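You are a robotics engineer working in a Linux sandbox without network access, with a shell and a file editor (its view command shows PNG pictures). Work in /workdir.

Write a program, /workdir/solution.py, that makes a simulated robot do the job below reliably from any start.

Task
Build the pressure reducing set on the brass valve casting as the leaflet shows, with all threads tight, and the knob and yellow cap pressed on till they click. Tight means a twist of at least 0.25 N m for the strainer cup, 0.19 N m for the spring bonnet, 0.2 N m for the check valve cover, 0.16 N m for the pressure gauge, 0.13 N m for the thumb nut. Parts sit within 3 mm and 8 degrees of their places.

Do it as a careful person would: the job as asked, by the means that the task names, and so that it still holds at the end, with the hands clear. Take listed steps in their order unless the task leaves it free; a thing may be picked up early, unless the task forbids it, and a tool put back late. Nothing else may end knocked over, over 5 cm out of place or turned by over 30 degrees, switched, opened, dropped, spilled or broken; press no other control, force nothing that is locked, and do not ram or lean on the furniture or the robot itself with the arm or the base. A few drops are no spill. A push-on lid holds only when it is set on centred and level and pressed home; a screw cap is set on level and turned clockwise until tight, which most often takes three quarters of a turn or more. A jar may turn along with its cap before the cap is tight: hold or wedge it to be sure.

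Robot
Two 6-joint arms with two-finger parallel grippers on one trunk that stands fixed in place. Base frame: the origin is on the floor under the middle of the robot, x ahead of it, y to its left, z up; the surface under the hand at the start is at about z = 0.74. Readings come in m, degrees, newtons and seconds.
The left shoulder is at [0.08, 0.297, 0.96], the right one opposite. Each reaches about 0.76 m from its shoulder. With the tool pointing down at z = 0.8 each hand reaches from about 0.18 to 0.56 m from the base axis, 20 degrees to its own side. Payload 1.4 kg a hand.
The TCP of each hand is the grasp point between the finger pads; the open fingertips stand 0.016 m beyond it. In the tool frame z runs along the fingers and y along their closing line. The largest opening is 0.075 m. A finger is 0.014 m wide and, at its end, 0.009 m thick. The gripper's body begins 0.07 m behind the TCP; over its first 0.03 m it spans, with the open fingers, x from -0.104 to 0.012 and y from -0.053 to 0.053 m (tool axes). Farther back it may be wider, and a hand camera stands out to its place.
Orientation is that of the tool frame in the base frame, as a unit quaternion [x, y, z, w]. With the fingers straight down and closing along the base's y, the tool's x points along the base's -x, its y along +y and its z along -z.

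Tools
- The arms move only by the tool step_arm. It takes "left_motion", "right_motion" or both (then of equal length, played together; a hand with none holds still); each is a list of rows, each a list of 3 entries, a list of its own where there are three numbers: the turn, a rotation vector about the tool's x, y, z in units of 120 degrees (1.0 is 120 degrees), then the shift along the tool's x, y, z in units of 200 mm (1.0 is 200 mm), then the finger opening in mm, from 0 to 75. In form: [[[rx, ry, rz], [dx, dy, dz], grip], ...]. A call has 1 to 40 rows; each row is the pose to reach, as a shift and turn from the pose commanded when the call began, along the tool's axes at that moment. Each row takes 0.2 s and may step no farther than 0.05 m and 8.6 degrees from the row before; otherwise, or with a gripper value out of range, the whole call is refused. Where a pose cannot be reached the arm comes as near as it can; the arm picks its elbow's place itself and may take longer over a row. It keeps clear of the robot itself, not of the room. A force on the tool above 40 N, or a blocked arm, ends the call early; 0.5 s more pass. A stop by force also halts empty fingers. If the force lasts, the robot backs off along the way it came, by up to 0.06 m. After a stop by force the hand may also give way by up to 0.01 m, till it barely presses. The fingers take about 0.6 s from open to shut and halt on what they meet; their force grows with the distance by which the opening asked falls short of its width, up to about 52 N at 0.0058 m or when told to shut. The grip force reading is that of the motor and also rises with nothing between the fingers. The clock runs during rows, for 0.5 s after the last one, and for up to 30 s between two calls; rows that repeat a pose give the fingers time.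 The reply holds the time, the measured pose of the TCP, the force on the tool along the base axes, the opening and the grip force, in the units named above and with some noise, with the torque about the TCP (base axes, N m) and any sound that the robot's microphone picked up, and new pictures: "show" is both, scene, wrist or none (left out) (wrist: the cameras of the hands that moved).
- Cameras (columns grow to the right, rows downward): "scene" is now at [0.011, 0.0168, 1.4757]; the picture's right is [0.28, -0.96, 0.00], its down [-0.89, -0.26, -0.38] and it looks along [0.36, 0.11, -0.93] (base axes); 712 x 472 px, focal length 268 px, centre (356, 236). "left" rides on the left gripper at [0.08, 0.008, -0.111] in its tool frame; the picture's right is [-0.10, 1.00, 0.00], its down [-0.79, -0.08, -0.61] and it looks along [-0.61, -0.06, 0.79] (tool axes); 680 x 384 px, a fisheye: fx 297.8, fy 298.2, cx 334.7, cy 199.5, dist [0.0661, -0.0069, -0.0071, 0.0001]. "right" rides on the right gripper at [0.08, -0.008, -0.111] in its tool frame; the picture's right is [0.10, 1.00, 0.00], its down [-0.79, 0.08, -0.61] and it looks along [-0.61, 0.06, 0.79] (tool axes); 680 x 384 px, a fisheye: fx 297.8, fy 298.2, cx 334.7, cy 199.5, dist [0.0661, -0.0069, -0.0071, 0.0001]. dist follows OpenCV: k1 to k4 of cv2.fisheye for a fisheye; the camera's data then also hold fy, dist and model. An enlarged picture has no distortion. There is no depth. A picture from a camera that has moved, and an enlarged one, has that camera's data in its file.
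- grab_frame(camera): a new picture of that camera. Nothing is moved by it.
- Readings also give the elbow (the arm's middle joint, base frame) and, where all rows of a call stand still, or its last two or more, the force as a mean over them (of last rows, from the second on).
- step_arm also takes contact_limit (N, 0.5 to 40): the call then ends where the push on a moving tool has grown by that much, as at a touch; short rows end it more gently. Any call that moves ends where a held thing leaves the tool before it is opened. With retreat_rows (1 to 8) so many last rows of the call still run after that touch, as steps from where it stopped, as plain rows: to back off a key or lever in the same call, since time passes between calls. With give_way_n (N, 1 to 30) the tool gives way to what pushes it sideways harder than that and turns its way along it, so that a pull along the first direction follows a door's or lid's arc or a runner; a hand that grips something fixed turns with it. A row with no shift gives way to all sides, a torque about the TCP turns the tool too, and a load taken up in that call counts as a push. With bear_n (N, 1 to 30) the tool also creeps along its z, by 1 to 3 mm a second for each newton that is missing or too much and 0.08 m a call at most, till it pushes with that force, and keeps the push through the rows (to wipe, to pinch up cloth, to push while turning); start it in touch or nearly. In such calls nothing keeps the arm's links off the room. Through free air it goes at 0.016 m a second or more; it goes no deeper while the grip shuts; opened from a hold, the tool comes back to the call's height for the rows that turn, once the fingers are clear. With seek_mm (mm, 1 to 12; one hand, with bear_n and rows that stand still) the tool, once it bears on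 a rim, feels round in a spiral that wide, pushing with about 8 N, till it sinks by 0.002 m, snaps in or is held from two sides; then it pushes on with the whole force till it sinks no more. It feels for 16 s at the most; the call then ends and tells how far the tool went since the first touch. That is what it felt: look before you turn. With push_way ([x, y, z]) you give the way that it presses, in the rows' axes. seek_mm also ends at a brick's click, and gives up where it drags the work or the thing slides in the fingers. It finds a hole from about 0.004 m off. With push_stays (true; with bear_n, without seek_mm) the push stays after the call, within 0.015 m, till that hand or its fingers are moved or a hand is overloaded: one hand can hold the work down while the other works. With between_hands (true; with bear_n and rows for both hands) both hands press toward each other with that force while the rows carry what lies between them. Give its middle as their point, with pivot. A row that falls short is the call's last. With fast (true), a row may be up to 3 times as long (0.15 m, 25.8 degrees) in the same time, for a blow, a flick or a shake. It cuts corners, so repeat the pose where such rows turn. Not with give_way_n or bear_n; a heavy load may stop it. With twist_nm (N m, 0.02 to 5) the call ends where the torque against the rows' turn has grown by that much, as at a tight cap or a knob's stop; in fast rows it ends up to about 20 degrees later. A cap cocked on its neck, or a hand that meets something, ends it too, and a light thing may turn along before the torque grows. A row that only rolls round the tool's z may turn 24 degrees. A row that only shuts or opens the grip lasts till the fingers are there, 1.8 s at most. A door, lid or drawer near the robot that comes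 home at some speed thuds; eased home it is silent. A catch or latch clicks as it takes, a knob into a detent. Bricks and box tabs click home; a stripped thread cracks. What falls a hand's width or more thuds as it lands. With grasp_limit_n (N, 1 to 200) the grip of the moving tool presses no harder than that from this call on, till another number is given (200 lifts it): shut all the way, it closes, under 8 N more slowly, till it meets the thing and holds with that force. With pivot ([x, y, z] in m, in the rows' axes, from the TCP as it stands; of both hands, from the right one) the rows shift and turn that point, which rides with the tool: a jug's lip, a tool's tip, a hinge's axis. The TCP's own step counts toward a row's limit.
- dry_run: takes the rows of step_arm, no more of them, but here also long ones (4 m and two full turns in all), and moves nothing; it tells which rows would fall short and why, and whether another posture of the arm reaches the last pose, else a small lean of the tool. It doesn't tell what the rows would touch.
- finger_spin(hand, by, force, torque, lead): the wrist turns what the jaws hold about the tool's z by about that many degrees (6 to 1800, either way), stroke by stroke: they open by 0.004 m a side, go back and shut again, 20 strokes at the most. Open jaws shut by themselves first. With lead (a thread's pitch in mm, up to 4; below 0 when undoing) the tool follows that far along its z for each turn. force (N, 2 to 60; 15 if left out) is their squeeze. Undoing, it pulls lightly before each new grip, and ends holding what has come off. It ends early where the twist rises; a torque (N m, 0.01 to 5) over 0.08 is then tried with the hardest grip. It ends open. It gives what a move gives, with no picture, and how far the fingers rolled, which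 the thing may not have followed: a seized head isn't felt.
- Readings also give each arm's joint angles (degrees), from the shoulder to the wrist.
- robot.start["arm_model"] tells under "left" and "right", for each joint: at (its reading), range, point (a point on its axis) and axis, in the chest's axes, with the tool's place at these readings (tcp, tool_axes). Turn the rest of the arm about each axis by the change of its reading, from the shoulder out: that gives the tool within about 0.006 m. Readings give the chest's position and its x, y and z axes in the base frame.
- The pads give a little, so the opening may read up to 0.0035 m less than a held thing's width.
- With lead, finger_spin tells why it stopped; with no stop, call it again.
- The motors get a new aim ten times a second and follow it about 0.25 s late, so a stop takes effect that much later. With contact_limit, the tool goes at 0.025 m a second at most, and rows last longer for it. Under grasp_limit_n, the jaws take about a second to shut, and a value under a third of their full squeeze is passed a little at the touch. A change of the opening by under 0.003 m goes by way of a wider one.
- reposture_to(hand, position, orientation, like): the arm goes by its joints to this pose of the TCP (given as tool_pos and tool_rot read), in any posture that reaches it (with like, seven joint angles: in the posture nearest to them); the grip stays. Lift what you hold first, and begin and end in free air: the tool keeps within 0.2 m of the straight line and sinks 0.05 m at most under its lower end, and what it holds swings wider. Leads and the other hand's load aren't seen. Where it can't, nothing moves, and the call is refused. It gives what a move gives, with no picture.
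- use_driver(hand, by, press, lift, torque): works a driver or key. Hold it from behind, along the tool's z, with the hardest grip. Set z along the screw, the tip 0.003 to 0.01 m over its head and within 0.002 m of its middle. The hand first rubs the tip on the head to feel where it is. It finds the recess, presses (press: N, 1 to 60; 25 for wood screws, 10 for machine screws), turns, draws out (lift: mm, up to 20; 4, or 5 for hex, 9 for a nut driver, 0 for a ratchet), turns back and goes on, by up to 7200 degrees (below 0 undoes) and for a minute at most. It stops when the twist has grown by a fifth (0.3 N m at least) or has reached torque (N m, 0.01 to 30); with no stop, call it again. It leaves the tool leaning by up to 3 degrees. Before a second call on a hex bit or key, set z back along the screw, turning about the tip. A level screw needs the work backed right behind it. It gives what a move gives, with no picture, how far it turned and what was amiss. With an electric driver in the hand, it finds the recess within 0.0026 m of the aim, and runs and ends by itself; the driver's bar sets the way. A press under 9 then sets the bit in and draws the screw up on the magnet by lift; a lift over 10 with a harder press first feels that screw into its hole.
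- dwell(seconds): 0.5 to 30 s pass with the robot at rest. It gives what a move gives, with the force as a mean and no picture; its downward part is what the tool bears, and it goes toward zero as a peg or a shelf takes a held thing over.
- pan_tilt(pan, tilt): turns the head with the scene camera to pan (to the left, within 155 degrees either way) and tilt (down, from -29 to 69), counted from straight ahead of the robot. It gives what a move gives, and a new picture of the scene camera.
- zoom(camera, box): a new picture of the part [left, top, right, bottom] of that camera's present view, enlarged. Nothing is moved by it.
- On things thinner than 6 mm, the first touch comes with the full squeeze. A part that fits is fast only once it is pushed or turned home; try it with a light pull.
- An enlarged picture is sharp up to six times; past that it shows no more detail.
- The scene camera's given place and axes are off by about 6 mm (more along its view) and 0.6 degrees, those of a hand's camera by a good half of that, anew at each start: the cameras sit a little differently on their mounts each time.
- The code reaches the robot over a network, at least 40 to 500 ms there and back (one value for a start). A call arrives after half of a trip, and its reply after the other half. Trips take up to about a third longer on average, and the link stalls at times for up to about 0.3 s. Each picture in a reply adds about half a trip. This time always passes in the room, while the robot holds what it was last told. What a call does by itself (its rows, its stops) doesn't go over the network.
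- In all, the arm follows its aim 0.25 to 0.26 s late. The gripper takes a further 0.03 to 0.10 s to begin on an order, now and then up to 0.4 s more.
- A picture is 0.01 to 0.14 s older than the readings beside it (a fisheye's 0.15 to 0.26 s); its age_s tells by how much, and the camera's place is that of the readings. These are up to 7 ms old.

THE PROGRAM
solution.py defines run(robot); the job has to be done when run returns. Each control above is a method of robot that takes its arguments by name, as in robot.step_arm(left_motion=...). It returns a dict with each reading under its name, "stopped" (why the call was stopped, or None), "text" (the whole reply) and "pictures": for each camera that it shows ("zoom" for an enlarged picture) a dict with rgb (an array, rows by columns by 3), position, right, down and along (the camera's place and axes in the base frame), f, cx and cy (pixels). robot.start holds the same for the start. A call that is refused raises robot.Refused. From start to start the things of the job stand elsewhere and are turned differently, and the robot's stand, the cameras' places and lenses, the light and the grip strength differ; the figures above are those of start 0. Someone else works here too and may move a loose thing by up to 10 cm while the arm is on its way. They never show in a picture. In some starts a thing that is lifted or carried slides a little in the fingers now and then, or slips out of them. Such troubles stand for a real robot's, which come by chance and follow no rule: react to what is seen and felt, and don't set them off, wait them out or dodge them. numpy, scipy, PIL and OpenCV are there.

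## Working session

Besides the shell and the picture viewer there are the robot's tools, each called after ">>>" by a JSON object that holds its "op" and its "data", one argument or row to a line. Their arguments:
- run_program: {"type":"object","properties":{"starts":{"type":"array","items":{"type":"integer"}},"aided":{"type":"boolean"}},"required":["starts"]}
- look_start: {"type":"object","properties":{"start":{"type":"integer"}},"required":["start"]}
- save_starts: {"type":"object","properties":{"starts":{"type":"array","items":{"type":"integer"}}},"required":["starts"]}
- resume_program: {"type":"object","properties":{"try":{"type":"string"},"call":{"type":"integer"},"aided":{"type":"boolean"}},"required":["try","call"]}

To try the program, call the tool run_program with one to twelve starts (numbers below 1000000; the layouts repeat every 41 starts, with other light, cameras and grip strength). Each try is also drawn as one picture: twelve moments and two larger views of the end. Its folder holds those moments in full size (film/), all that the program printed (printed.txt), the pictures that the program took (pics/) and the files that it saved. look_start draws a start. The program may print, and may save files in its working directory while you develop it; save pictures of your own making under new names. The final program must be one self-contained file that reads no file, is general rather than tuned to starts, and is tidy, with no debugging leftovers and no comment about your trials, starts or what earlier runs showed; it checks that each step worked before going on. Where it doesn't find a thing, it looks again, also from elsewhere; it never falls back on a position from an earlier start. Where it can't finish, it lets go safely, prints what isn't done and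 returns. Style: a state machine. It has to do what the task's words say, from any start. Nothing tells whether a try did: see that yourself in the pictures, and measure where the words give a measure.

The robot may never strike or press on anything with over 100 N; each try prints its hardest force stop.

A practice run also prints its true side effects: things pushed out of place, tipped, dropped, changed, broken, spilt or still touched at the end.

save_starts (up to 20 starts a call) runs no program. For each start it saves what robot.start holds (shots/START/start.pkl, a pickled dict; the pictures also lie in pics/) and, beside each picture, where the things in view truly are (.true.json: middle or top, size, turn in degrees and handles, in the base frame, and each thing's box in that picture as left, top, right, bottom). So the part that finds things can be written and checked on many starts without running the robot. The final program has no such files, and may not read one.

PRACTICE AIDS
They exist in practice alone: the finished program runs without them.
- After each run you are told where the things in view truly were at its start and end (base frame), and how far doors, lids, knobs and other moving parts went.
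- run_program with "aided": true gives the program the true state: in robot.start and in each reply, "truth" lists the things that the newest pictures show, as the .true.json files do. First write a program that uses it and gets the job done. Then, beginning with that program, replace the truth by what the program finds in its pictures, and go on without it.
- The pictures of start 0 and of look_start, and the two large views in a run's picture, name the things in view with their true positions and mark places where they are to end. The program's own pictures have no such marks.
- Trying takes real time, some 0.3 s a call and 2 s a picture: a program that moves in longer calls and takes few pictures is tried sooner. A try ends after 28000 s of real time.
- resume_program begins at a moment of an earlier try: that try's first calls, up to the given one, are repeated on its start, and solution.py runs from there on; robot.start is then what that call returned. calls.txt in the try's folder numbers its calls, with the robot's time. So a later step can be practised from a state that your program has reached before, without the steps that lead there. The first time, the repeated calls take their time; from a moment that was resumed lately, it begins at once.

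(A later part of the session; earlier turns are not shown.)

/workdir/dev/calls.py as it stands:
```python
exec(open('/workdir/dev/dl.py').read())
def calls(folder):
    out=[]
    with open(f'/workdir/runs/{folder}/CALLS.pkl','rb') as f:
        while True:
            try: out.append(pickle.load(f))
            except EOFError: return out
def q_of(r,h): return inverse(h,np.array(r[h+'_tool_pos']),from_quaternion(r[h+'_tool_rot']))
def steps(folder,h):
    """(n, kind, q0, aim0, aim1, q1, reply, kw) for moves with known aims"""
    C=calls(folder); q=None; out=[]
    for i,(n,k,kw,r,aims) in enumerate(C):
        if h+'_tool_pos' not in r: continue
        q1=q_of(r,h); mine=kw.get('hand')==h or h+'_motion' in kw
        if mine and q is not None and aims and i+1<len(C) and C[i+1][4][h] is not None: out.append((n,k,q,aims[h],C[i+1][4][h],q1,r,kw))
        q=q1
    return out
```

```bash
cd /workdir; cat src/j_scene.py src/h_rig.py; cat dev/y.py; cat tmp/ed.py
```

```text
# ---------------------------------------------------------------- where things are

PLAN_STEP = 0.7 * MM
NEAR_BODY = 0.33
YAW_STEP = 5 * DEG


class Scene:
    """What is known of the things on the bench."""

    def __init__(self, rig):
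        self.rig, self.board, grid = rig, rig.board, rig.mat.grid
        frame = self.board.centre, rot_z(self.board.yaw)
        self.loose = {name: part.carried(*frame) for name, part in SOCKETS.items()}
        self.pegs = [peg.carried(*frame) for peg in PEGS]
        self.fitted, self.reserved, self.ruled_out, self.used = [], [], [], []
        self.casting = self.leaflet = None
        sideways = in_strips(self.board.to_local, grid)[..., 1]
        outside = in_strips(self.board.outside, grid)
        self.floor = np.where((sideways < WORK_AREA[1]) | (sideways > WORK_AREA[2]), TABLE_Z + 0.09,
                              np.where(outside < 0, BOARD_Z, TABLE_Z)).astype(np.float32)
        self.floor[in_strips(BODY.distance, grid) < 0] = BODY.shape.corners[:, 2].max()
        on_mat = cv2.morphologyEx((rig.mat.weight > 0).astype(np.uint8), cv2.MORPH_CLOSE, np.ones((9, 9))) > 0
        self.flat = (outside < -3 * MM) | ((outside > 3 * MM) & on_mat & (in_strips(self.board.in_work_area, grid) > 0))

    def built(self, names=None):
        """The fitted parts, or those named, in their places on the casting."""
        return [KINDS[name].seated.carried(self.casting.p, self.casting.R) for name in self.fitted
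                if names is None or name in names]

    def assembled(self):
        return Solid(assembly(*self.fitted), self.casting.p, self.casting.R)

    def solids(self, without=None):
        pegs = self.pegs
        if without in self.loose and KINDS[without].round:
            pegs = [peg for peg in pegs if norm((peg.middle - self.loose[without].p)[:2]) > 4 * MM]
        return [self.casting, *self.built(), *pegs, *[p for name, p in self.loose.items() if name != without]]

    def terrain(self, without=None):
        return Terrain(self.floor, self.solids(without) + self.reserved)

    def missing(self):
        return [kind for name, kind in KINDS.items() if name not in self.loose and name not in self.fitted]

    # ---- looking with the head

    def survey(self, wide, tiles):
        """Finds everything anew; a part that is still where it was is taken first."""
        middle = self.board.centre[1]
        evidence = Evidence(plan_view(wide, tiles, np.array([0.19, middle - 0.65, 0]),
                                      np.array([0.80, middle + 0.34, 0]), TABLE_Z, PLAN_STEP), self.board)
        if not self.leaflet:
            self.add_leaflet(evidence.find_leaflet())
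        if self.leaflet:
            evidence.claim(self.leaflet)
        evidence.blank(in_strips(self.board.to_local, evidence.ground)[..., 0] > 0.33)
        fits = [evidence.follow(self.assembled(), 24)] if self.casting else []
        if not fits or fits[0].quality < 0.3:
            fits.append(evidence.find_casting(assembly(*self.fitted)))
        seen = max(fits, key=lambda seen: seen.score)
        if seen.quality < 0.15:
            raise Trouble("the casting was not found")
        near = [tile for tile in tiles if tile.shows(tile.project(seen.solid.skin(6 * MM)[0])).any()]
        found = refine(seen.solid, near, [0.003, 0.003, 0], [0, 0, 0.02], (3, 2, 1, 0.6))[0]
        self.casting = Solid(CASTING, found.p, found.R)
        evidence.claim(found)
        for name, part in list(self.loose.items()):
            seen = evidence.confirm(part)
            if seen.quality > 0.25 or seen.shown < 0.4:
                evidence.claim(part)
            else:
                del self.loose[name]
        for solid in self.pegs + self.ruled_out:
            evidence.claim(solid)
        self.loose.update({name: seen.solid for name, seen in evidence.find(self.missing()).items()})

    def add_leaflet(self, leaflet):
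        if leaflet:
            self.leaflet, local = leaflet, in_strips(leaflet.local, self.rig.mat.grid)
            under = (local[..., 0] > -4 * MM) & (np.abs(local[..., 1]) < 0.218)
            self.floor[under] = TABLE_Z + np.clip(2.2 * local[under, 0] + 0.015, 0, 0.275)

    # ---- looking with a hand

    def evidence(self, arm, wide, view, point, span, known):
        """What a hand's pictures show round a point, less the robot and the known things."""
        evidence = Evidence(plan_view(wide, [view], point - span, point + span, point[2], PLAN_STEP), self.board)
        robot = [*fingers_at(*arm.pose, arm.width), Solid(PALM, *arm.pose), BODY]
        for solid in robot + [solid for solid in known if solid and norm(solid.middle - point) < solid.size + 2 * span]:
            evidence.claim(solid)
        return evidence

    def look_at(self, arm, kind):
        """Finds a loose part exactly, with the hand above where it is thought to be; None if it is not seen."""
        part, known = self.loose[kind.name], self.solids(kind.name)
        wide = self.rig.hand_view(arm.hand)[0]
        view = self.rig.hand_zoom(arm.hand, part.middle, part.size + 12 * MM)
        edges = part.edges(view.p, 2 * MM)[0]
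        before = [solid for solid in known if solid.hides(edges, view.p).mean() > 0.06]
        evidence = self.evidence(arm, wide, view, part.middle, 0.14, [self.leaflet, *before])
        seen = evidence.confirm(part, 6)
        on_peg = kind.name in SOCKETS and part.axis[2] > 0.99 and part.p[2] > BOARD_Z + 4 * MM
        if seen.quality < 0.25 or not on_peg:
            other = evidence.search(kind, evidence.view.project(seen.solid.middle), 8)
            seen = other if other.score > seen.score + 0.1 * abs(seen.score) else seen
        if seen.quality < 0.2 and seen.outline < 0.35:
            for solid in known:
                evidence.claim(solid)
            seen = evidence.find([kind], 0.35).get(kind.name, seen if seen.quality > 0.12 else None)
        if not seen or seen.shown < 0.35:
            return None
        level, fits = kind.round and abs(seen.solid.axis[2]) > 0.999, []
        for end, trust in evidence.either_end(kind, seen):
            solid, share = refine(end.solid, [view], [0.003, 0.003, 0.0002], 0 if level else [0.02, 0.02, 0.05],
                                  (2, 1.5, 1, 0.6), fingers_at(*arm.pose, arm.width) + before)
            fits.append((trust * end.score * share, solid))
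        self.loose[kind.name] = max(fits, key=lambda fit: fit[0])[1]
        return self.loose[kind.name]

    def look_round(self, arm, point):
        """Looks for the missing parts near a point."""
        wide = self.rig.hand_view(arm.hand)[0]
        view = self.rig.hand_zoom(arm.hand, point, 0.1)
        evidence = self.evidence(arm, wide, view, point, 0.13, [self.leaflet, *self.solids()])
        self.loose.update({name: seen.solid for name, seen in evidence.find(self.missing(), 0.4).items()})

    def look_at_casting(self, arm, wide, point, others):
        """Finds the casting exactly, with the hand above a point of it; gives the picture."""
        view = self.rig.hand_zoom(arm.hand, point, 0.07)
        others = others + fingers_at(*arm.pose, arm.width)

        def fit(casting):
            built = [KINDS[name].seated.carried(casting.p, casting.R) for name in self.fitted]
            return refine(casting, [view], [0.003, 0.003, 0.0002], [0, 0, 0.02], (3, 2, 1, 0.6, 0.4), others + built)

        casting, share = fit(self.casting)
        if share < 0.45:
            found = self.evidence(arm, wide, view, point, 0.2, others).follow(self.assembled(), 18).solid
            casting, share, was = *max(fit(Solid(CASTING, found.p, found.R)), (casting, share), key=lambda pair: pair[1]), 0
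            while was + 0.03 < share < 0.55:
                starts = [casting.turned(point + casting.R[:, 0] * along, rot_z(turn * DEG))
                          for along in (-0.06, 0.06) for turn in (-2.5, 2.5)]
                casting, share, was = *max(*map(fit, starts), (casting, share), key=lambda pair: pair[1]), share
        if share < 0.22:
            raise Trouble("the casting is not where it was seen")
        self.casting = casting
        return view

    # ---- room on the bench

    def free_spots(self, terrain):
        """For each hand, the best places to put a part down: (cost, point)."""
        level, free = (cv2.distanceTransform(mask.astype(np.uint8), cv2.DIST_L2, 3)[::8, ::8].ravel() * MM
                       for mask in (self.flat, ~grow(terrain.things > 0, 3) & (self.floor < BOARD_Z + MM)))
        points = np.c_[self.rig.mat.grid[::8, ::8, :2].reshape(-1, 2), self.floor[::8, ::8].ravel()]
        cost = (np.interp(level, [0.012, 0.025, 0.04], [30, 3, 0]) + np.interp(free, [0.025, 0.045, 0.08], [30, 3, 0])
                + np.interp(points[:, 0], [0.2, 0.3, 0.4], [6, 2, 0]))
        cost += sum(4.0 * (norm(points - point) < 0.035) for point in self.used)
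        reach = {hand: norm((points - base_of(hand))[:, :2]) for hand in SIDE}
        cost += np.interp(reach["right"], [0.44, 0.48, 0.52], [0, 2, 12])
        spots = {}
        for hand in SIDE:
            total = cost + np.interp(reach[hand], [0.2, 0.26, 0.43, 0.48, 0.53], [30, 0, 0, 2, 30])
            spots[hand] = []
            while len(spots[hand]) < 8 and total.min() < 25:
                best = points[total.argmin()]
                spots[hand].append((total.min(), best))
                total = np.where(norm(points - best) < 0.035, np.inf, total)
        return spots

    def settled(self, kind, part, lie):
        """Where a part that is let go comes to rest, in this one of its lies."""
        tilt = kind.lies[lie][0]
        R = rot_between(part.axis, np.cos(tilt) * UP + np.sin(tilt) * heading(azimuth(part.axis))) @ part.R
        rested = Solid(kind.shape, part.middle - R @ part.local(part.middle), R)
        rested.p[2] += self.floor[cells_of(rested.middle)] - rested.skin(1.5 * MM)[0][:, 2].min()
        return rested

    def in_the_way(self, shift, margin=0.012):
        """The loose parts on the mat that the casting would come near if it slid this far."""
        skins = {name: part.skin(4 * MM)[0] for name, part in self.loose.items()
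                 if norm(part.middle - self.casting.middle) < 0.3}
        return [name for name, skin in skins.items() if skin[:, 2].min() < BOARD_Z - 4 * MM
                and self.casting.distance(skin - np.outer([0.5, 1.1], shift)[:, None]).min() < margin]

    def casting_shift(self):
        """How the casting is to slide so that the right hand works well at all its ports; None if it need not."""
        ports = self.casting.at(np.outer(list(PORTS.values()), [MM, 0, 0]))
        skin, bench = self.casting.skin(6 * MM)[0] + UP * MM, Terrain(self.floor, [])
        feet, lever = skin[skin[:, 2] < TABLE_Z + 2 * MM], KINDS["stop lever"]
        turns = [(self.casting.R @ rot_z(np.pi) @ hold.R.T, hold.p) for _, hold in fitting_holds(lever, [0])]

        def awkward(shift):
            reach = norm((ports + shift - base_of("right"))[:, :2])
            stem = self.casting.at([lever.port, 0, lever.mouth]) + shift
            return (np.max(np.interp(reach, [0.2, 0.25, 0.46, 0.49, 0.6], [6, 0, 0, 2, 35])
                           + np.interp((ports + shift)[:, 0], [0.22, 0.31], [7, 0]))
                    + min(20, *[strain(self.rig.arms["right"], stem - R @ p, R) for R, p in turns]))

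        best, least = None, awkward(np.zeros(3)) - 2
        for way, length in itertools.product(range(0, 360, 15), np.arange(0.025, 0.1, 0.01)):
            shift = heading(way * DEG) * length
            cost = awkward(shift) + length / 0.04
            if cost < least and bench.overlap(skin + shift, 6 * MM) < 0 and self.board.in_work_area(feet + shift).all():
                cost += 1.5 * len(self.in_the_way(shift))
                best, least = (shift, cost) if cost < least else (best, least)
        return best


class Site:
    """A part's place on the casting, and the room that the right hand has there."""

    def __init__(self, scene, kind):
        self.scene, self.kind, self.arm = scene, kind, scene.rig.arms["right"]
        stack = [name for name in scene.fitted if KINDS[name].port == kind.port and name != kind.name]
        self.top = max([kind.mouth] + [KINDS[name].seat + KINDS[name].height for name in stack])
        pieces = [piece for piece, local in zip(scene.casting.pieces(), CASTING.pieces)
                  if abs(local.middle[0] - kind.port) > 4 * MM or local.size > 0.1]
        self.around = Terrain(scene.floor, [*pieces, *scene.built([name for name in KINDS if KINDS[name].port != kind.port]),
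                                            *[part for name, part in scene.loose.items() if name != kind.name]])

    def at(self, z):
        return self.scene.casting.at([self.kind.port, 0, z])

    def part(self, z):
        """The part in its place with its foot at this height; a lever points away from the other ports."""
        return Solid(self.kind.shape, self.at(z), self.scene.casting.R @ rot_z(np.pi))

    def turn_for(self, held, yaw):
        """The tool's turn that stands the held part upright, and a lever along the casting."""
        R = tool_turn(yaw)
        R = rot_between(R @ held.axis, UP) @ R
        if self.kind.round:
            return R
        return rot_z(azimuth(self.part(0).R[:, 0]) - azimuth(R @ held.R[:, 0])) @ R

    def best_hold(self):
        holds, width = fitting_holds(self.kind), fitting_width(self.kind)
        return min(holds, key=lambda option: self.kind.round or option[0] + self.plan(option[1], width)[0])[1]

    def room(self, p, R, width):
        """The cost of the tool's poses, for want of reach or room."""
        room, cloud = strain(self.arm, p, R), gripper_cloud(round(width), round(width) + 8)
        for k in np.flatnonzero(np.isfinite(room)):
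            reached = room[k] < 1 or self.arm.reaches(p[k], R[k], DEG)
            room[k] += self.around.crowding(placed(cloud, p[k], R[k])) if reached else np.inf
        if self.at(0)[0] < NEAR_BODY + 0.03 and np.isfinite(room).any():
            q = inverse("right", p, R) - self.arm.model.x[:6]
            order = np.flatnonzero(np.isfinite(room))
            order = order[np.argsort(q[order, 5])]
            room[order[np.repeat(grow(self.arm.blocked(q[order[::2]])[None], 3)[0], 2)[:len(order)]]] = np.inf
        return room

    def plan(self, held, width):
        """Gives the cost and yaw of the best stance, and how far the tool can turn from there, on and back."""
        kind, arm = self.kind, self.arm
        yaws = np.arange(-np.pi, np.pi, YAW_STEP) if kind.round else np.zeros(1)
        R = np.array([self.turn_for(held, yaw) for yaw in yaws])
        p = self.at(kind.seat if kind.fix else kind.start) - R @ held.p
        room = self.room(p, R, width)
        cost = room + np.minimum(strain(arm, p + UP * (self.top - kind.start + 0.01), R), 8)
        cost += 3 * blocked_view(self.around, arm, p + UP * 0.03, R, self.at(kind.mouth + 4 * MM))
        free = room < max(4.5, room.min() + 2)
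        back, on = (np.array([np.argmin(np.r_[free[(k + way * np.arange(1, 46)) % len(yaws)], False])
                              for k in range(len(yaws))]) for way in (1, -1))
        if kind.fix == "screw":
            cost += np.where(back + on < 5, np.inf, 40 / (back + on + 1) + 3 * np.exp(-on / 12))
        best = cost.argmin()
        return cost[best], yaws[best], -on[best] * YAW_STEP, back[best] * YAW_STEP


# ---------------------------------------------------------------- cameras and arms together

HOME = {"left": np.array([0.30, 0.36, 0.97]), "right": np.array([0.30, -0.38, 0.97])}
HEAD_POSES = ((0, 62), (-6, 58), (6, 66))


class Rig:
    """The robot with its cameras, calibrated against the bench."""

    def __init__(self, robot):
        self.robot = robot
        self.arms = {hand: Arm(robot, hand) for hand in SIDE}
        self.head_poses = itertools.cycle(HEAD_POSES)
        self.head = self.rise = self.tilt = self.board = self.mat = None

    def swing(self, hand, p, R):
        """A quick move high above the bench."""
        arm = self.arms[hand]
        arm.play_path([arm.solve(p, R)], fast=True)

    def zoom(self, camera, wide, point, half):
        centre = np.clip(wide.project(point), half, wide.size - half)
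        reply = self.robot.zoom(camera=camera, box=np.r_[centre - half, centre + half].tolist())
        return View(reply["pictures"]["zoom"])

    def head_views(self):
        """The head camera's picture and enlarged tiles of it, taken with both arms out of the way."""
        for hand, side in SIDE.items():
            self.swing(hand, np.array([0.1, 0.6 * side, 1.0]), tool_turn(60 * DEG * side))
        if not self.board:
            self.head = dict(zip(("pan", "tilt"), next(self.head_poses)))
        wide = View(self.robot.pan_tilt(**self.head)["pictures"]["scene"])
        tiles = [self.zoom("scene", wide, np.array([x, y, 0.76]), wide.size / 12)
                 for x in (0.25, 0.43, 0.62) for y in (0.40, 0.14, -0.12, -0.38)]
        for hand in SIDE:
            self.swing(hand, HOME[hand], tool_turn(0))
        if not self.board:
            self.board, self.rise, self.tilt = fit_board(tiles)
        wide, *tiles = (view.posed(view.p + UP * self.rise, self.tilt @ view.R) for view in (wide, *tiles))
        self.mat = self.mat or MatMap(tiles)
        return wide, tiles

    def hand_view(self, hand, searches=(5, 3)):
        """A wide picture from a hand; tells too whether it refined what is known of that hand's pose."""
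        arm = self.arms[hand]
        arm.rest()
        raw = View(self.robot.grab_frame(camera=hand)["pictures"][hand])
        guess = arm.place_camera(raw)
        located = self.mat.locate(guess, searches)
        if located:
            arm.learn(guess, *located)
        return arm.place_camera(raw), bool(located)

    def hand_zoom(self, hand, point, half):
        """An enlarged picture round a point."""
        arm = self.arms[hand]
        arm.rest()
        p, R = arm.pose
        wide = arm.camera.posed(p + R @ arm.mount_p, R @ arm.mount_R)
        return arm.place_camera(self.zoom(hand, wide, point, np.clip(half * wide.scale(point), 57, 190)))

    def find_fingers(self, hand):
        arm = self.arms[hand]
        p, R = arm.pose
        view = self.hand_zoom(hand, p + R[:, 2] * 5 * MM, 0.062)
        mount = find_mount(view.posed(arm.mount_p, R.T @ view.R), arm.width)
        if mount is not None:
            arm.mount_p = mount
        return mount is not None

    def calibrate(self, hand):
        """Finds where the hand's camera sits, and where the hand truly is, from pictures of fingers and mat."""
        side, found, fingers = SIDE[hand], 0, False
        stops = ((0.38, 0.40, 0.96, 0, 0), (0.36, 0.36, 0.95, 70, 0), (0.38, 0.30, 0.95, -70, 0),
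                 (0.44, 0.30, 0.96, 0, -25), (0.33, 0.08, 0.95, -40, 0), (0.33, 0.44, 0.96, 30, -10),
                 (0.40, 0.20, 0.95, 30, 0), (0.36, 0.42, 0.95, -35, 0))
        for count, (x, y, z, yaw, pitch) in enumerate(stops):
            if count >= 5 and found >= 3 and fingers:
                break
            self.swing(hand, np.array([x, y * side, z]), tool_turn(yaw * side * DEG, pitch * DEG))
            fingers = fingers or self.find_fingers(hand)
            found += self.hand_view(hand, (36, 8, 3) if found < 3 else (14, 5, 3))[1]
        self.swing(hand, HOME[hand], tool_turn(0))
        if not (found and fingers):
            raise Trouble(f"the {hand} hand's camera could not be calibrated")


# ---- dev logging wrappers (never changes what the program decides, but for skipping a part that fails)
import resource
def T_of(job,name,cam='right'):
    R=job.robot; t=R.truth.get(name); return t
def wrapm(cls,name,after=None,before=None):
    f=getattr(cls,name)
    def g(self,*a,**k):
        c=before(self,*a,**k) if before else None
        r=f(self,*a,**k)
        if after:
            try: after(self,r,c,*a,**k)
            except Exception: print('LOGERR',traceback.format_exc()[-400:])
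        return r
    g.__name__=name; setattr(cls,name,g)
JOB=None; LASTV={}; REC=[]
def rec(tag,**k):
    """keeps the last wide+zoom poses (pictures are in pics/ by call number) and the scene"""
    S=JOB.scene; ps=lambda s:s and (s.p,s.R)
    REC.append(dict(tag=tag,n=JOB.robot.n,views=dict(LASTV),casting=ps(S.casting),fitted=list(S.fitted),loose={n:ps(s) for n,s in S.loose.items()},board=(S.board.centre,S.board.yaw),leaflet=ps(S.leaflet),
                    arms={h:(*a.pose,a.width) for h,a in JOB.rig.arms.items()},truth={o['name']:o for o in JOB.robot.last.get('truth') or []},alltruth=dict(JOB.robot.truth),models={h:a.model.x for h,a in JOB.rig.arms.items()},**k))
    pickle.dump(REC,open('REC.pkl','wb'))
def _v(key,v): LASTV[key+'0']=LASTV.get(key); LASTV[key]=(JOB.robot.npic,v.p,v.R)
wrapm(Rig,'hand_view',lambda s,r,c,*a,**k:(_v('wide',r[0]),LASTV.__setitem__('mat',r[1])))
wrapm(Rig,'hand_zoom',lambda s,r,c,*a,**k:_v('zoom',r))
Q=[]
for _n in ('confirm','search','follow'): wrapm(Evidence,_n,lambda s,r,c,*a,_n=_n,**k:Q.append(f'{_n[0]}{r.quality:.2f}'))
SH=[]; _refine=refine
def refine(*a,**k): r=_refine(*a,**k); SH.append(round(float(r[1]),2)); return r
def clr(*a,**k): Q.clear(); SH.clear()
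def off_of():
    return at_height(JOB.scene.casting.p-JOB.robot.truth['valve casting']['centre'],0) if 'valve casting' in JOB.robot.truth else np.zeros(3)
def a_survey(s,r,c,*a):
    print(f'SURVEY t {JOB.robot.t:.0f} missing',[k.name for k in s.missing()],'casting',s.casting.p[:2]*1000,f'{azimuth(s.casting.R[:,0])/DEG:.0f} sh {SH[0]}','tilted',{n:round(angle_between(p.axis,UP)/DEG) for n,p in s.loose.items() if p.axis[2]<.999},f'mem {resource.getrusage(0).ru_maxrss/1000:.0f}'); rec('survey')
wrapm(Scene,'survey',a_survey,clr)
wrapm(Scene,'look_round',lambda s,r,c,arm,pt:(print('  scan',arm.hand,pt[:2],[k.name for k in s.missing()]),rec('scan',point=pt)))
_look_at=Scene.look_at
def look_at(self,arm,kind):
    clr(); was=self.loose[kind.name]
    f=None
    try: f=_look_at(self,arm,kind); return f
    finally:
        t=JOB.robot.truth.get(kind.name,{})
        print(f'  look {arm.hand[0]} {kind.name} mat {LASTV["mat"]:d}',*Q[:4],SH,'moved',f and (f.middle-was.middle)*1000,'tilt',f and round(angle_between(f.axis,UP)/DEG),t.get('tilt'),f'n {JOB.robot.n}'); rec('look',kind=kind.name,hand=arm.hand,was=(was.p,was.R))
Scene.look_at=look_at
_lac=Scene.look_at_casting
def look_at_casting(self,arm,wide,point,others):
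    clr(); was=self.casting
    try: return _lac(self,arm,wide,point,others)
    finally:
        print(f'    port mat {LASTV["mat"]:d}',*Q,SH,'moved',(self.casting.at(was.local(point))-point)[:2]*1000,f'{wrap(azimuth(self.casting.R[:,0])-azimuth(was.R[:,0]))/DEG:.1f}'); rec('port',point=point,was=(was.p,was.R),kind=JOB.todo[0].name)
Scene.look_at_casting=look_at_casting
wrapm(Handling,'pick',lambda s,r,c,kind,g:print(f'  pick {g.arm.hand[0]} {kind.name} c {g.cost:.1f} lean {g.lean/DEG:.0f} at',g.p[:2],f'w {g.width:.0f}/{g.arm.width:.1f} ok {r} t {JOB.robot.t:.0f}'))
wrapm(Handling,'close_on',lambda s,r,c,kind,part,g:print('    closed at',(g.arm.pose[0]-g.p)*1000))
wrapm(Fitting,'retake',None,lambda F,part:print('    RETAKE'))
wrapm(Handling,'put_down',lambda s,r,c:print('  put',s.scene.loose[s.kind.name].p,'q',s.lie))
wrapm(Handling,'slide_casting',lambda s,r,c,shift:print('  slid',shift*1000,(s.scene.casting.p-c)*1000),lambda s,shift:s.scene.casting.p.copy())
wrapm(Handling,'look_at_held',lambda s,r,c:(print('    held',SH,'d',(s.held.p-s.taken.p)*1000,'axis',s.held.axis[:2]/DEG),rec('held',kind=s.kind.name,held=(s.held.p,s.held.R),taken=(s.taken.p,s.taken.R))),clr)
def where(F): p,R=F.arm.pose; return ((p+R@F.offset-F.site.at(0))*1000).round(1)
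wrapm(Fitting,'plan',lambda F,r,c,*a:print(f'    yaw {F.yaw/DEG:.0f} span {F.on/DEG:.0f} {F.back/DEG:.0f} d {norm((F.site.at(0)-base_of("right"))[:2])*1000:.0f}'))
TR=[]
wrapm(Fitting,'line_up',lambda F,r,c,*a:TR.append(f'L{where(F)}'))
wrapm(Fitting,'sink',lambda F,r,c,*a:TR.append(f'S{where(F)}'))
def a_enter(F,r,c): print('    enter',r,*TR,f'E{where(F)}' if 'mean force' in str(F.arm.reply.keys()) and F.arm.aim is None else '',f'start {F.kind.start*1000:.0f}',f'n {JOB.robot.n}'); TR.clear()
wrapm(Fitting,'enter',a_enter)
wrapm(Fitting,'stroke',lambda F,r,c,*a,**k:None if k.get('fast') else TR.append(f"{r[0]/DEG:.0f}{'!' if r[1] else ''}"))
wrapm(Arm,'twist',lambda A,r,c,*a,**k:TR.append(f'{A.torque[2]*100:.0f}'))
wrapm(Fitting,'tighten',lambda F,r,c,*a:TR.append(f']{r}'),lambda F,*a:TR.append('['))
_fasten=Fitting.fasten
def fasten(F):
    try: return _fasten(F)
    finally:
        if F.kind.fix: print('    fasten',F.fast,*TR,where(F),f'F {F.arm.force[2]:.0f}')
        TR.clear()
Fitting.fasten=fasten
def true_seat(kind):
    R=JOB.robot; t={o['name']:o for o in R.last.get('truth') or []}.get(kind.name); c=R.truth.get('valve casting')
    if not t or not c: return None
    d=(np.array(t['centre'])-c['centre']-kind.port*heading(c['yaw']*DEG))[:2]*1000
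    return d,(t['foot_top_z'][0]-.74-kind.seat)*1000,t['tilt']
def a_inspect(F,so,c,*a):
    n=len(np.arange(F.kind.seat,F.kind.mouth+2*MM,3*MM)); t=true_seat(F.kind); bad=t and ((F.kind.round and norm(t[0])>4) or abs(t[1])>2 or (t[2]>5 and not(F.kind.either_way and t[2]>175)))
    print('    SEEN',so and f'dz {(so.p[2]-TABLE_Z-F.kind.seat)*1000:.1f} tilt {angle_between(so.axis,UP)/DEG:.0f}',f'sh {max(SH[-n:]):.2f}','TRUE',t and f'{t[0]} dz {t[1]:.0f} tilt {t[2]}','BAD' if bad else '',f't {JOB.robot.t:.0f} n {JOB.robot.n}'); rec('check',kind=F.kind.name,true=t)
wrapm(Fitting,'inspect',a_inspect)
_choose=Job.choose
def choose(self):
    if self.todo and getattr(self,'cur',None)!=self.todo[0].name:
        self.cur=self.todo[0].name; print(f'== {self.cur} t {self.robot.t:.0f}'); stash(self.robot,self,self.cur) if STASH else None
    if self.todo and self.todo[0].name==STOP_AT: return self.finish
    return _choose(self)
Job.choose=choose
_after=Job.after
def after(self,state,trouble):
    print('!!',state.__name__,str(trouble)[:200],f't {self.robot.t:.0f} n {self.robot.n}',self.robot.truth.get(self.todo[0].name) if self.todo else ''); TR and print('    tr',*TR); TR.clear()
    if SKIP and self.setbacks>=SKIP and state!=self.set_up and self.todo and self.setbacks<SKIP+3:
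        print('SKIPPED',self.todo[0].name); self.fitting=None; del self.todo[0]; self.setbacks=self.handlings=0; self.hands.spurned.clear(); self.skips=getattr(self,'skips',0)+1
        if self.skips>3: self.todo=[]
        self.scene.missing=lambda S=self.scene:[k for k in self.todo if k.name not in S.loose]
        return self.recover if self.todo else self.finish
    return _after(self,state,trouble)
Job.after=after
def guard(f):
    def g(self):
        try: return f(self)
        except (Trouble,self.robot.Refused): raise
        except Exception as e: print('CRASH',traceback.format_exc()[-1500:]); raise Trouble('crash '+repr(e))
    g.__name__=f.__name__; return g
for _n in ('set_up','choose','place_casting','clear_away','find','fetch','fit','check','revisit','advance','recover','finish'): setattr(Job,_n,guard(getattr(Job,_n)))
import fcntl,ctypes
_sv=Scene.survey
def survey(self,*a):
    with open('/workdir/tmp/lock','w') as L:
        fcntl.flock(L,fcntl.LOCK_EX)
        try: return _sv(self,*a)
        finally: ctypes.CDLL('libc.so.6').malloc_trim(0)
Scene.survey=survey
SKIP,STOP_AT,STASH=3,None,False
def run(robot):
    global JOB
    robot=Counted(robot); JOB=Job(robot); robot.rig=JOB.rig; JOB.run(); print(f'END t {robot.t:.0f} cpu {time.process_time():.0f}')
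def sub(f,a,b,n=1):
    f=f if '/' in f else 'src/'+f
    s=open(f).read(); assert s.count(a)==n,(f,a,s.count(a)); open(f,'w').write(s.replace(a,b))
def between(f,a,b,new):
    f=f if '/' in f else 'src/'+f
    s=open(f).read(); i=s.index(a); j=s.index(b,i) if b else len(s); open(f,'w').write(s[:i]+new+s[j:])
```

```bash
cd /workdir; cat dev/x2.py | head -20; grep -h "fasten" runs/028_start{5,10,18}/OUT.txt | grep -v "fasten True  *\[" | cut -c1-330; echo; grep -h "]False" runs/02[5-8]_*/OUT.txt | grep -o "\[ [-0-9 ]*\]False" | head -20
```

```text
"""x2.py folder a b [hand]: calls with their remarks"""
exec(open('/workdir/dev/calls.py').read())
f,a,b=sys.argv[1],int(sys.argv[2]),int(sys.argv[3]); h=sys.argv[4] if len(sys.argv)>4 else 'left'
for n,k,kw,r,aims in calls(f):
    if a<=n<=b and k not in('zoom','grab_frame','dwell','pan_tilt'):
        t=[l for l in str(r.get('text')).split('\n') if not re.match(r'(left_|right_|t:|chest|head|truth)',l)]
        print(n,k[:4],{x[0]:(len(y) if 'motion' in x else y) for x,y in kw.items() if x not in('position','orientation','like')},r.get(h+'_tool_pos',''),r.get(h+'_joint angles',''),' | '.join(t)[:int(os.environ.get('W',150))])
    fasten True 119 240 240 240 192 47! [ 21 22 24 24 26 34 33 38 47 45 46 53 51 ]True [ 4.  -2.8 45.1] F 2
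    fasten True 145 239 240 239 167 30! [ 17 21 26 28 27 29 31 33 36 36 39 43 41 48 ]True [ 1.   0.9 52.3] F 2
    fasten True 54 59 60 59 60 60 60 60 60 60 59 59 60 59 60 60 60 23 37 3! [ 10 17 22 25 25 30 35 40 47 52 ]True [-0.1  1.2 50.8] F 2
    fasten True 119 220 220 48! 1! 171 49! 172 31 9! [ 32 60 83 ]True [ 8.4  1.5 40.3] F 1
    fasten True 120 170 170 170 170 170 170 170 170 170 170 170 120 49 9! [ 12 11 17 25 23 15 19 19 21 16 20 22 26 26 28 27 31 33 39 34 31 42 ]True [ 6.7  0.7 54.3] F 0
    fasten True 124 245 244 245 172 48! [ 20 24 29 27 34 34 44 46 41 51 58 ]True [ 1.3 -1.7 45.7] F 1
    fasten True 179 245 245 245 115 21! [ 4 8 8 11 12 14 18 20 21 22 26 27 29 27 34 30 30 39 35 39 36 50 ]True [ 2.9 -1.  52.7] F 2
    fasten True 74 89 90 90 90 90 90 90 89 90 90 57 33 10! [ 7 8 16 16 20 19 25 33 29 42 44 48 ]True [ 0.6 -0.7 51.5] F 2
    fasten True 185 190 190 190 190 85 41! [ 11 25 27 27 33 31 29 33 34 58 ]True [-0.8 -2.4 38.7] F 2
    fasten True 100 165 165 165 165 165 165 165 165 165 165 165 165 32 62! [ 11 16 19 23 23 27 26 32 28 32 30 39 36 37 40 ]True [ 2.3  0.9 54.6] F 2
    fasten True 124 239 239 239 187 50 76 -0! [ 17 35 58 64 ]True [ 8.6 -6.7 40.4] F 3
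    fasten True 124 240 240 240 185 3! [ 6 10 11 8 12 6 10 7 9 9 9 7 9 11 16 19 23 20 26 27 26 32 ]False 3! [ 15 26 27 31 34 32 33 35 36 35 58 ]True [ 1.8 -2.9 52.8] F 2
    fasten True 25 25 25 25 25 25 25 25 25 25 25 25 25 25 25 25 25 25 25 25 25 25 25 25 25 25 25 25 25 25 25 25 25 25 25 25 25 25 25 25 25 25 4! [ 5 10 11 12 8 7 9 4 10 7 12 11 8 12 8 11 11 12 12 12 11 10 ]False 2! [ 8 19 18 23 26 28 30 33 37 45 43 49 ]True [ 0.1  0.8 51. ] F 2
    fasten True 120 246 54! 191 50! 2! 58! 135 52! [ 6 44 61 ]True [ 3.2  5.3 39.7] F 2
    fasten True 155 200 200 199 200 201 200 200 200 200 155 43 18! [ 23 36 31 39 37 ]True [ 5.2 -2.5 53.7] F 2

[ 5 7 5 9 7 6 9 9 9 10 6 4 12 13 6 7 8 7 3 6 8 4 ]False
[ 7 9 8 7 10 11 10 5 10 7 11 8 11 8 12 13 14 14 17 18 20 21 ]False
[ 6 8 7 6 9 6 13 8 10 3 7 11 9 7 8 8 7 11 8 9 9 9 ]False
[ 5 8 14 6 12 8 5 3 8 10 8 12 6 9 8 11 11 7 10 8 10 9 ]False
[ 8 7 9 9 11 7 8 11 7 9 11 11 7 12 6 11 10 7 11 10 8 11 ]False
[ 5 8 12 11 11 8 12 8 11 12 12 9 12 8 9 10 13 11 8 9 8 8 ]False
[ 7 7 6 15 12 11 9 10 10 10 12 9 10 13 8 11 9 12 12 11 7 12 ]False
[ 11 7 10 7 7 9 10 10 5 8 10 9 12 11 10 7 10 9 8 12 10 10 ]False
[ 12 5 9 9 11 10 7 11 12 6 9 9 11 8 12 10 10 10 10 11 10 12 ]False
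[ 7 14 22 19 21 33 31 32 36 33 35 28 26 24 18 13 9 7 5 21 22 24 ]False
[ 6 7 9 7 7 12 8 6 8 8 8 7 9 8 8 6 9 6 4 9 8 8 ]False
[ 4 6 5 2 10 5 10 6 6 9 6 11 9 7 8 5 7 3 7 11 6 6 ]False
[ 4 5 9 6 4 6 5 3 8 8 6 4 6 9 5 8 7 6 4 5 3 8 ]False
[ 6 9 7 8 6 9 12 8 7 7 7 9 9 10 9 9 12 10 9 9 10 8 ]False
[ 5 18 30 31 31 35 30 33 31 28 26 27 22 21 18 18 15 14 11 8 -1 -1 ]False
[ 10 5 6 5 11 11 9 10 10 9 10 12 7 7 7 10 12 11 8 15 11 14 ]False
[ 6 10 11 8 12 6 10 7 9 9 9 7 9 11 16 19 23 20 26 27 26 32 ]False
[ 5 10 11 12 8 7 9 4 10 7 12 11 8 12 8 11 11 12 12 12 11 10 ]False
[ 7 8 13 13 10 13 11 8 10 11 11 11 10 11 10 16 14 19 19 21 24 23 ]False
[ 4 9 5 8 7 13 10 6 8 9 9 11 11 10 14 10 7 9 9 8 11 10 ]False
```

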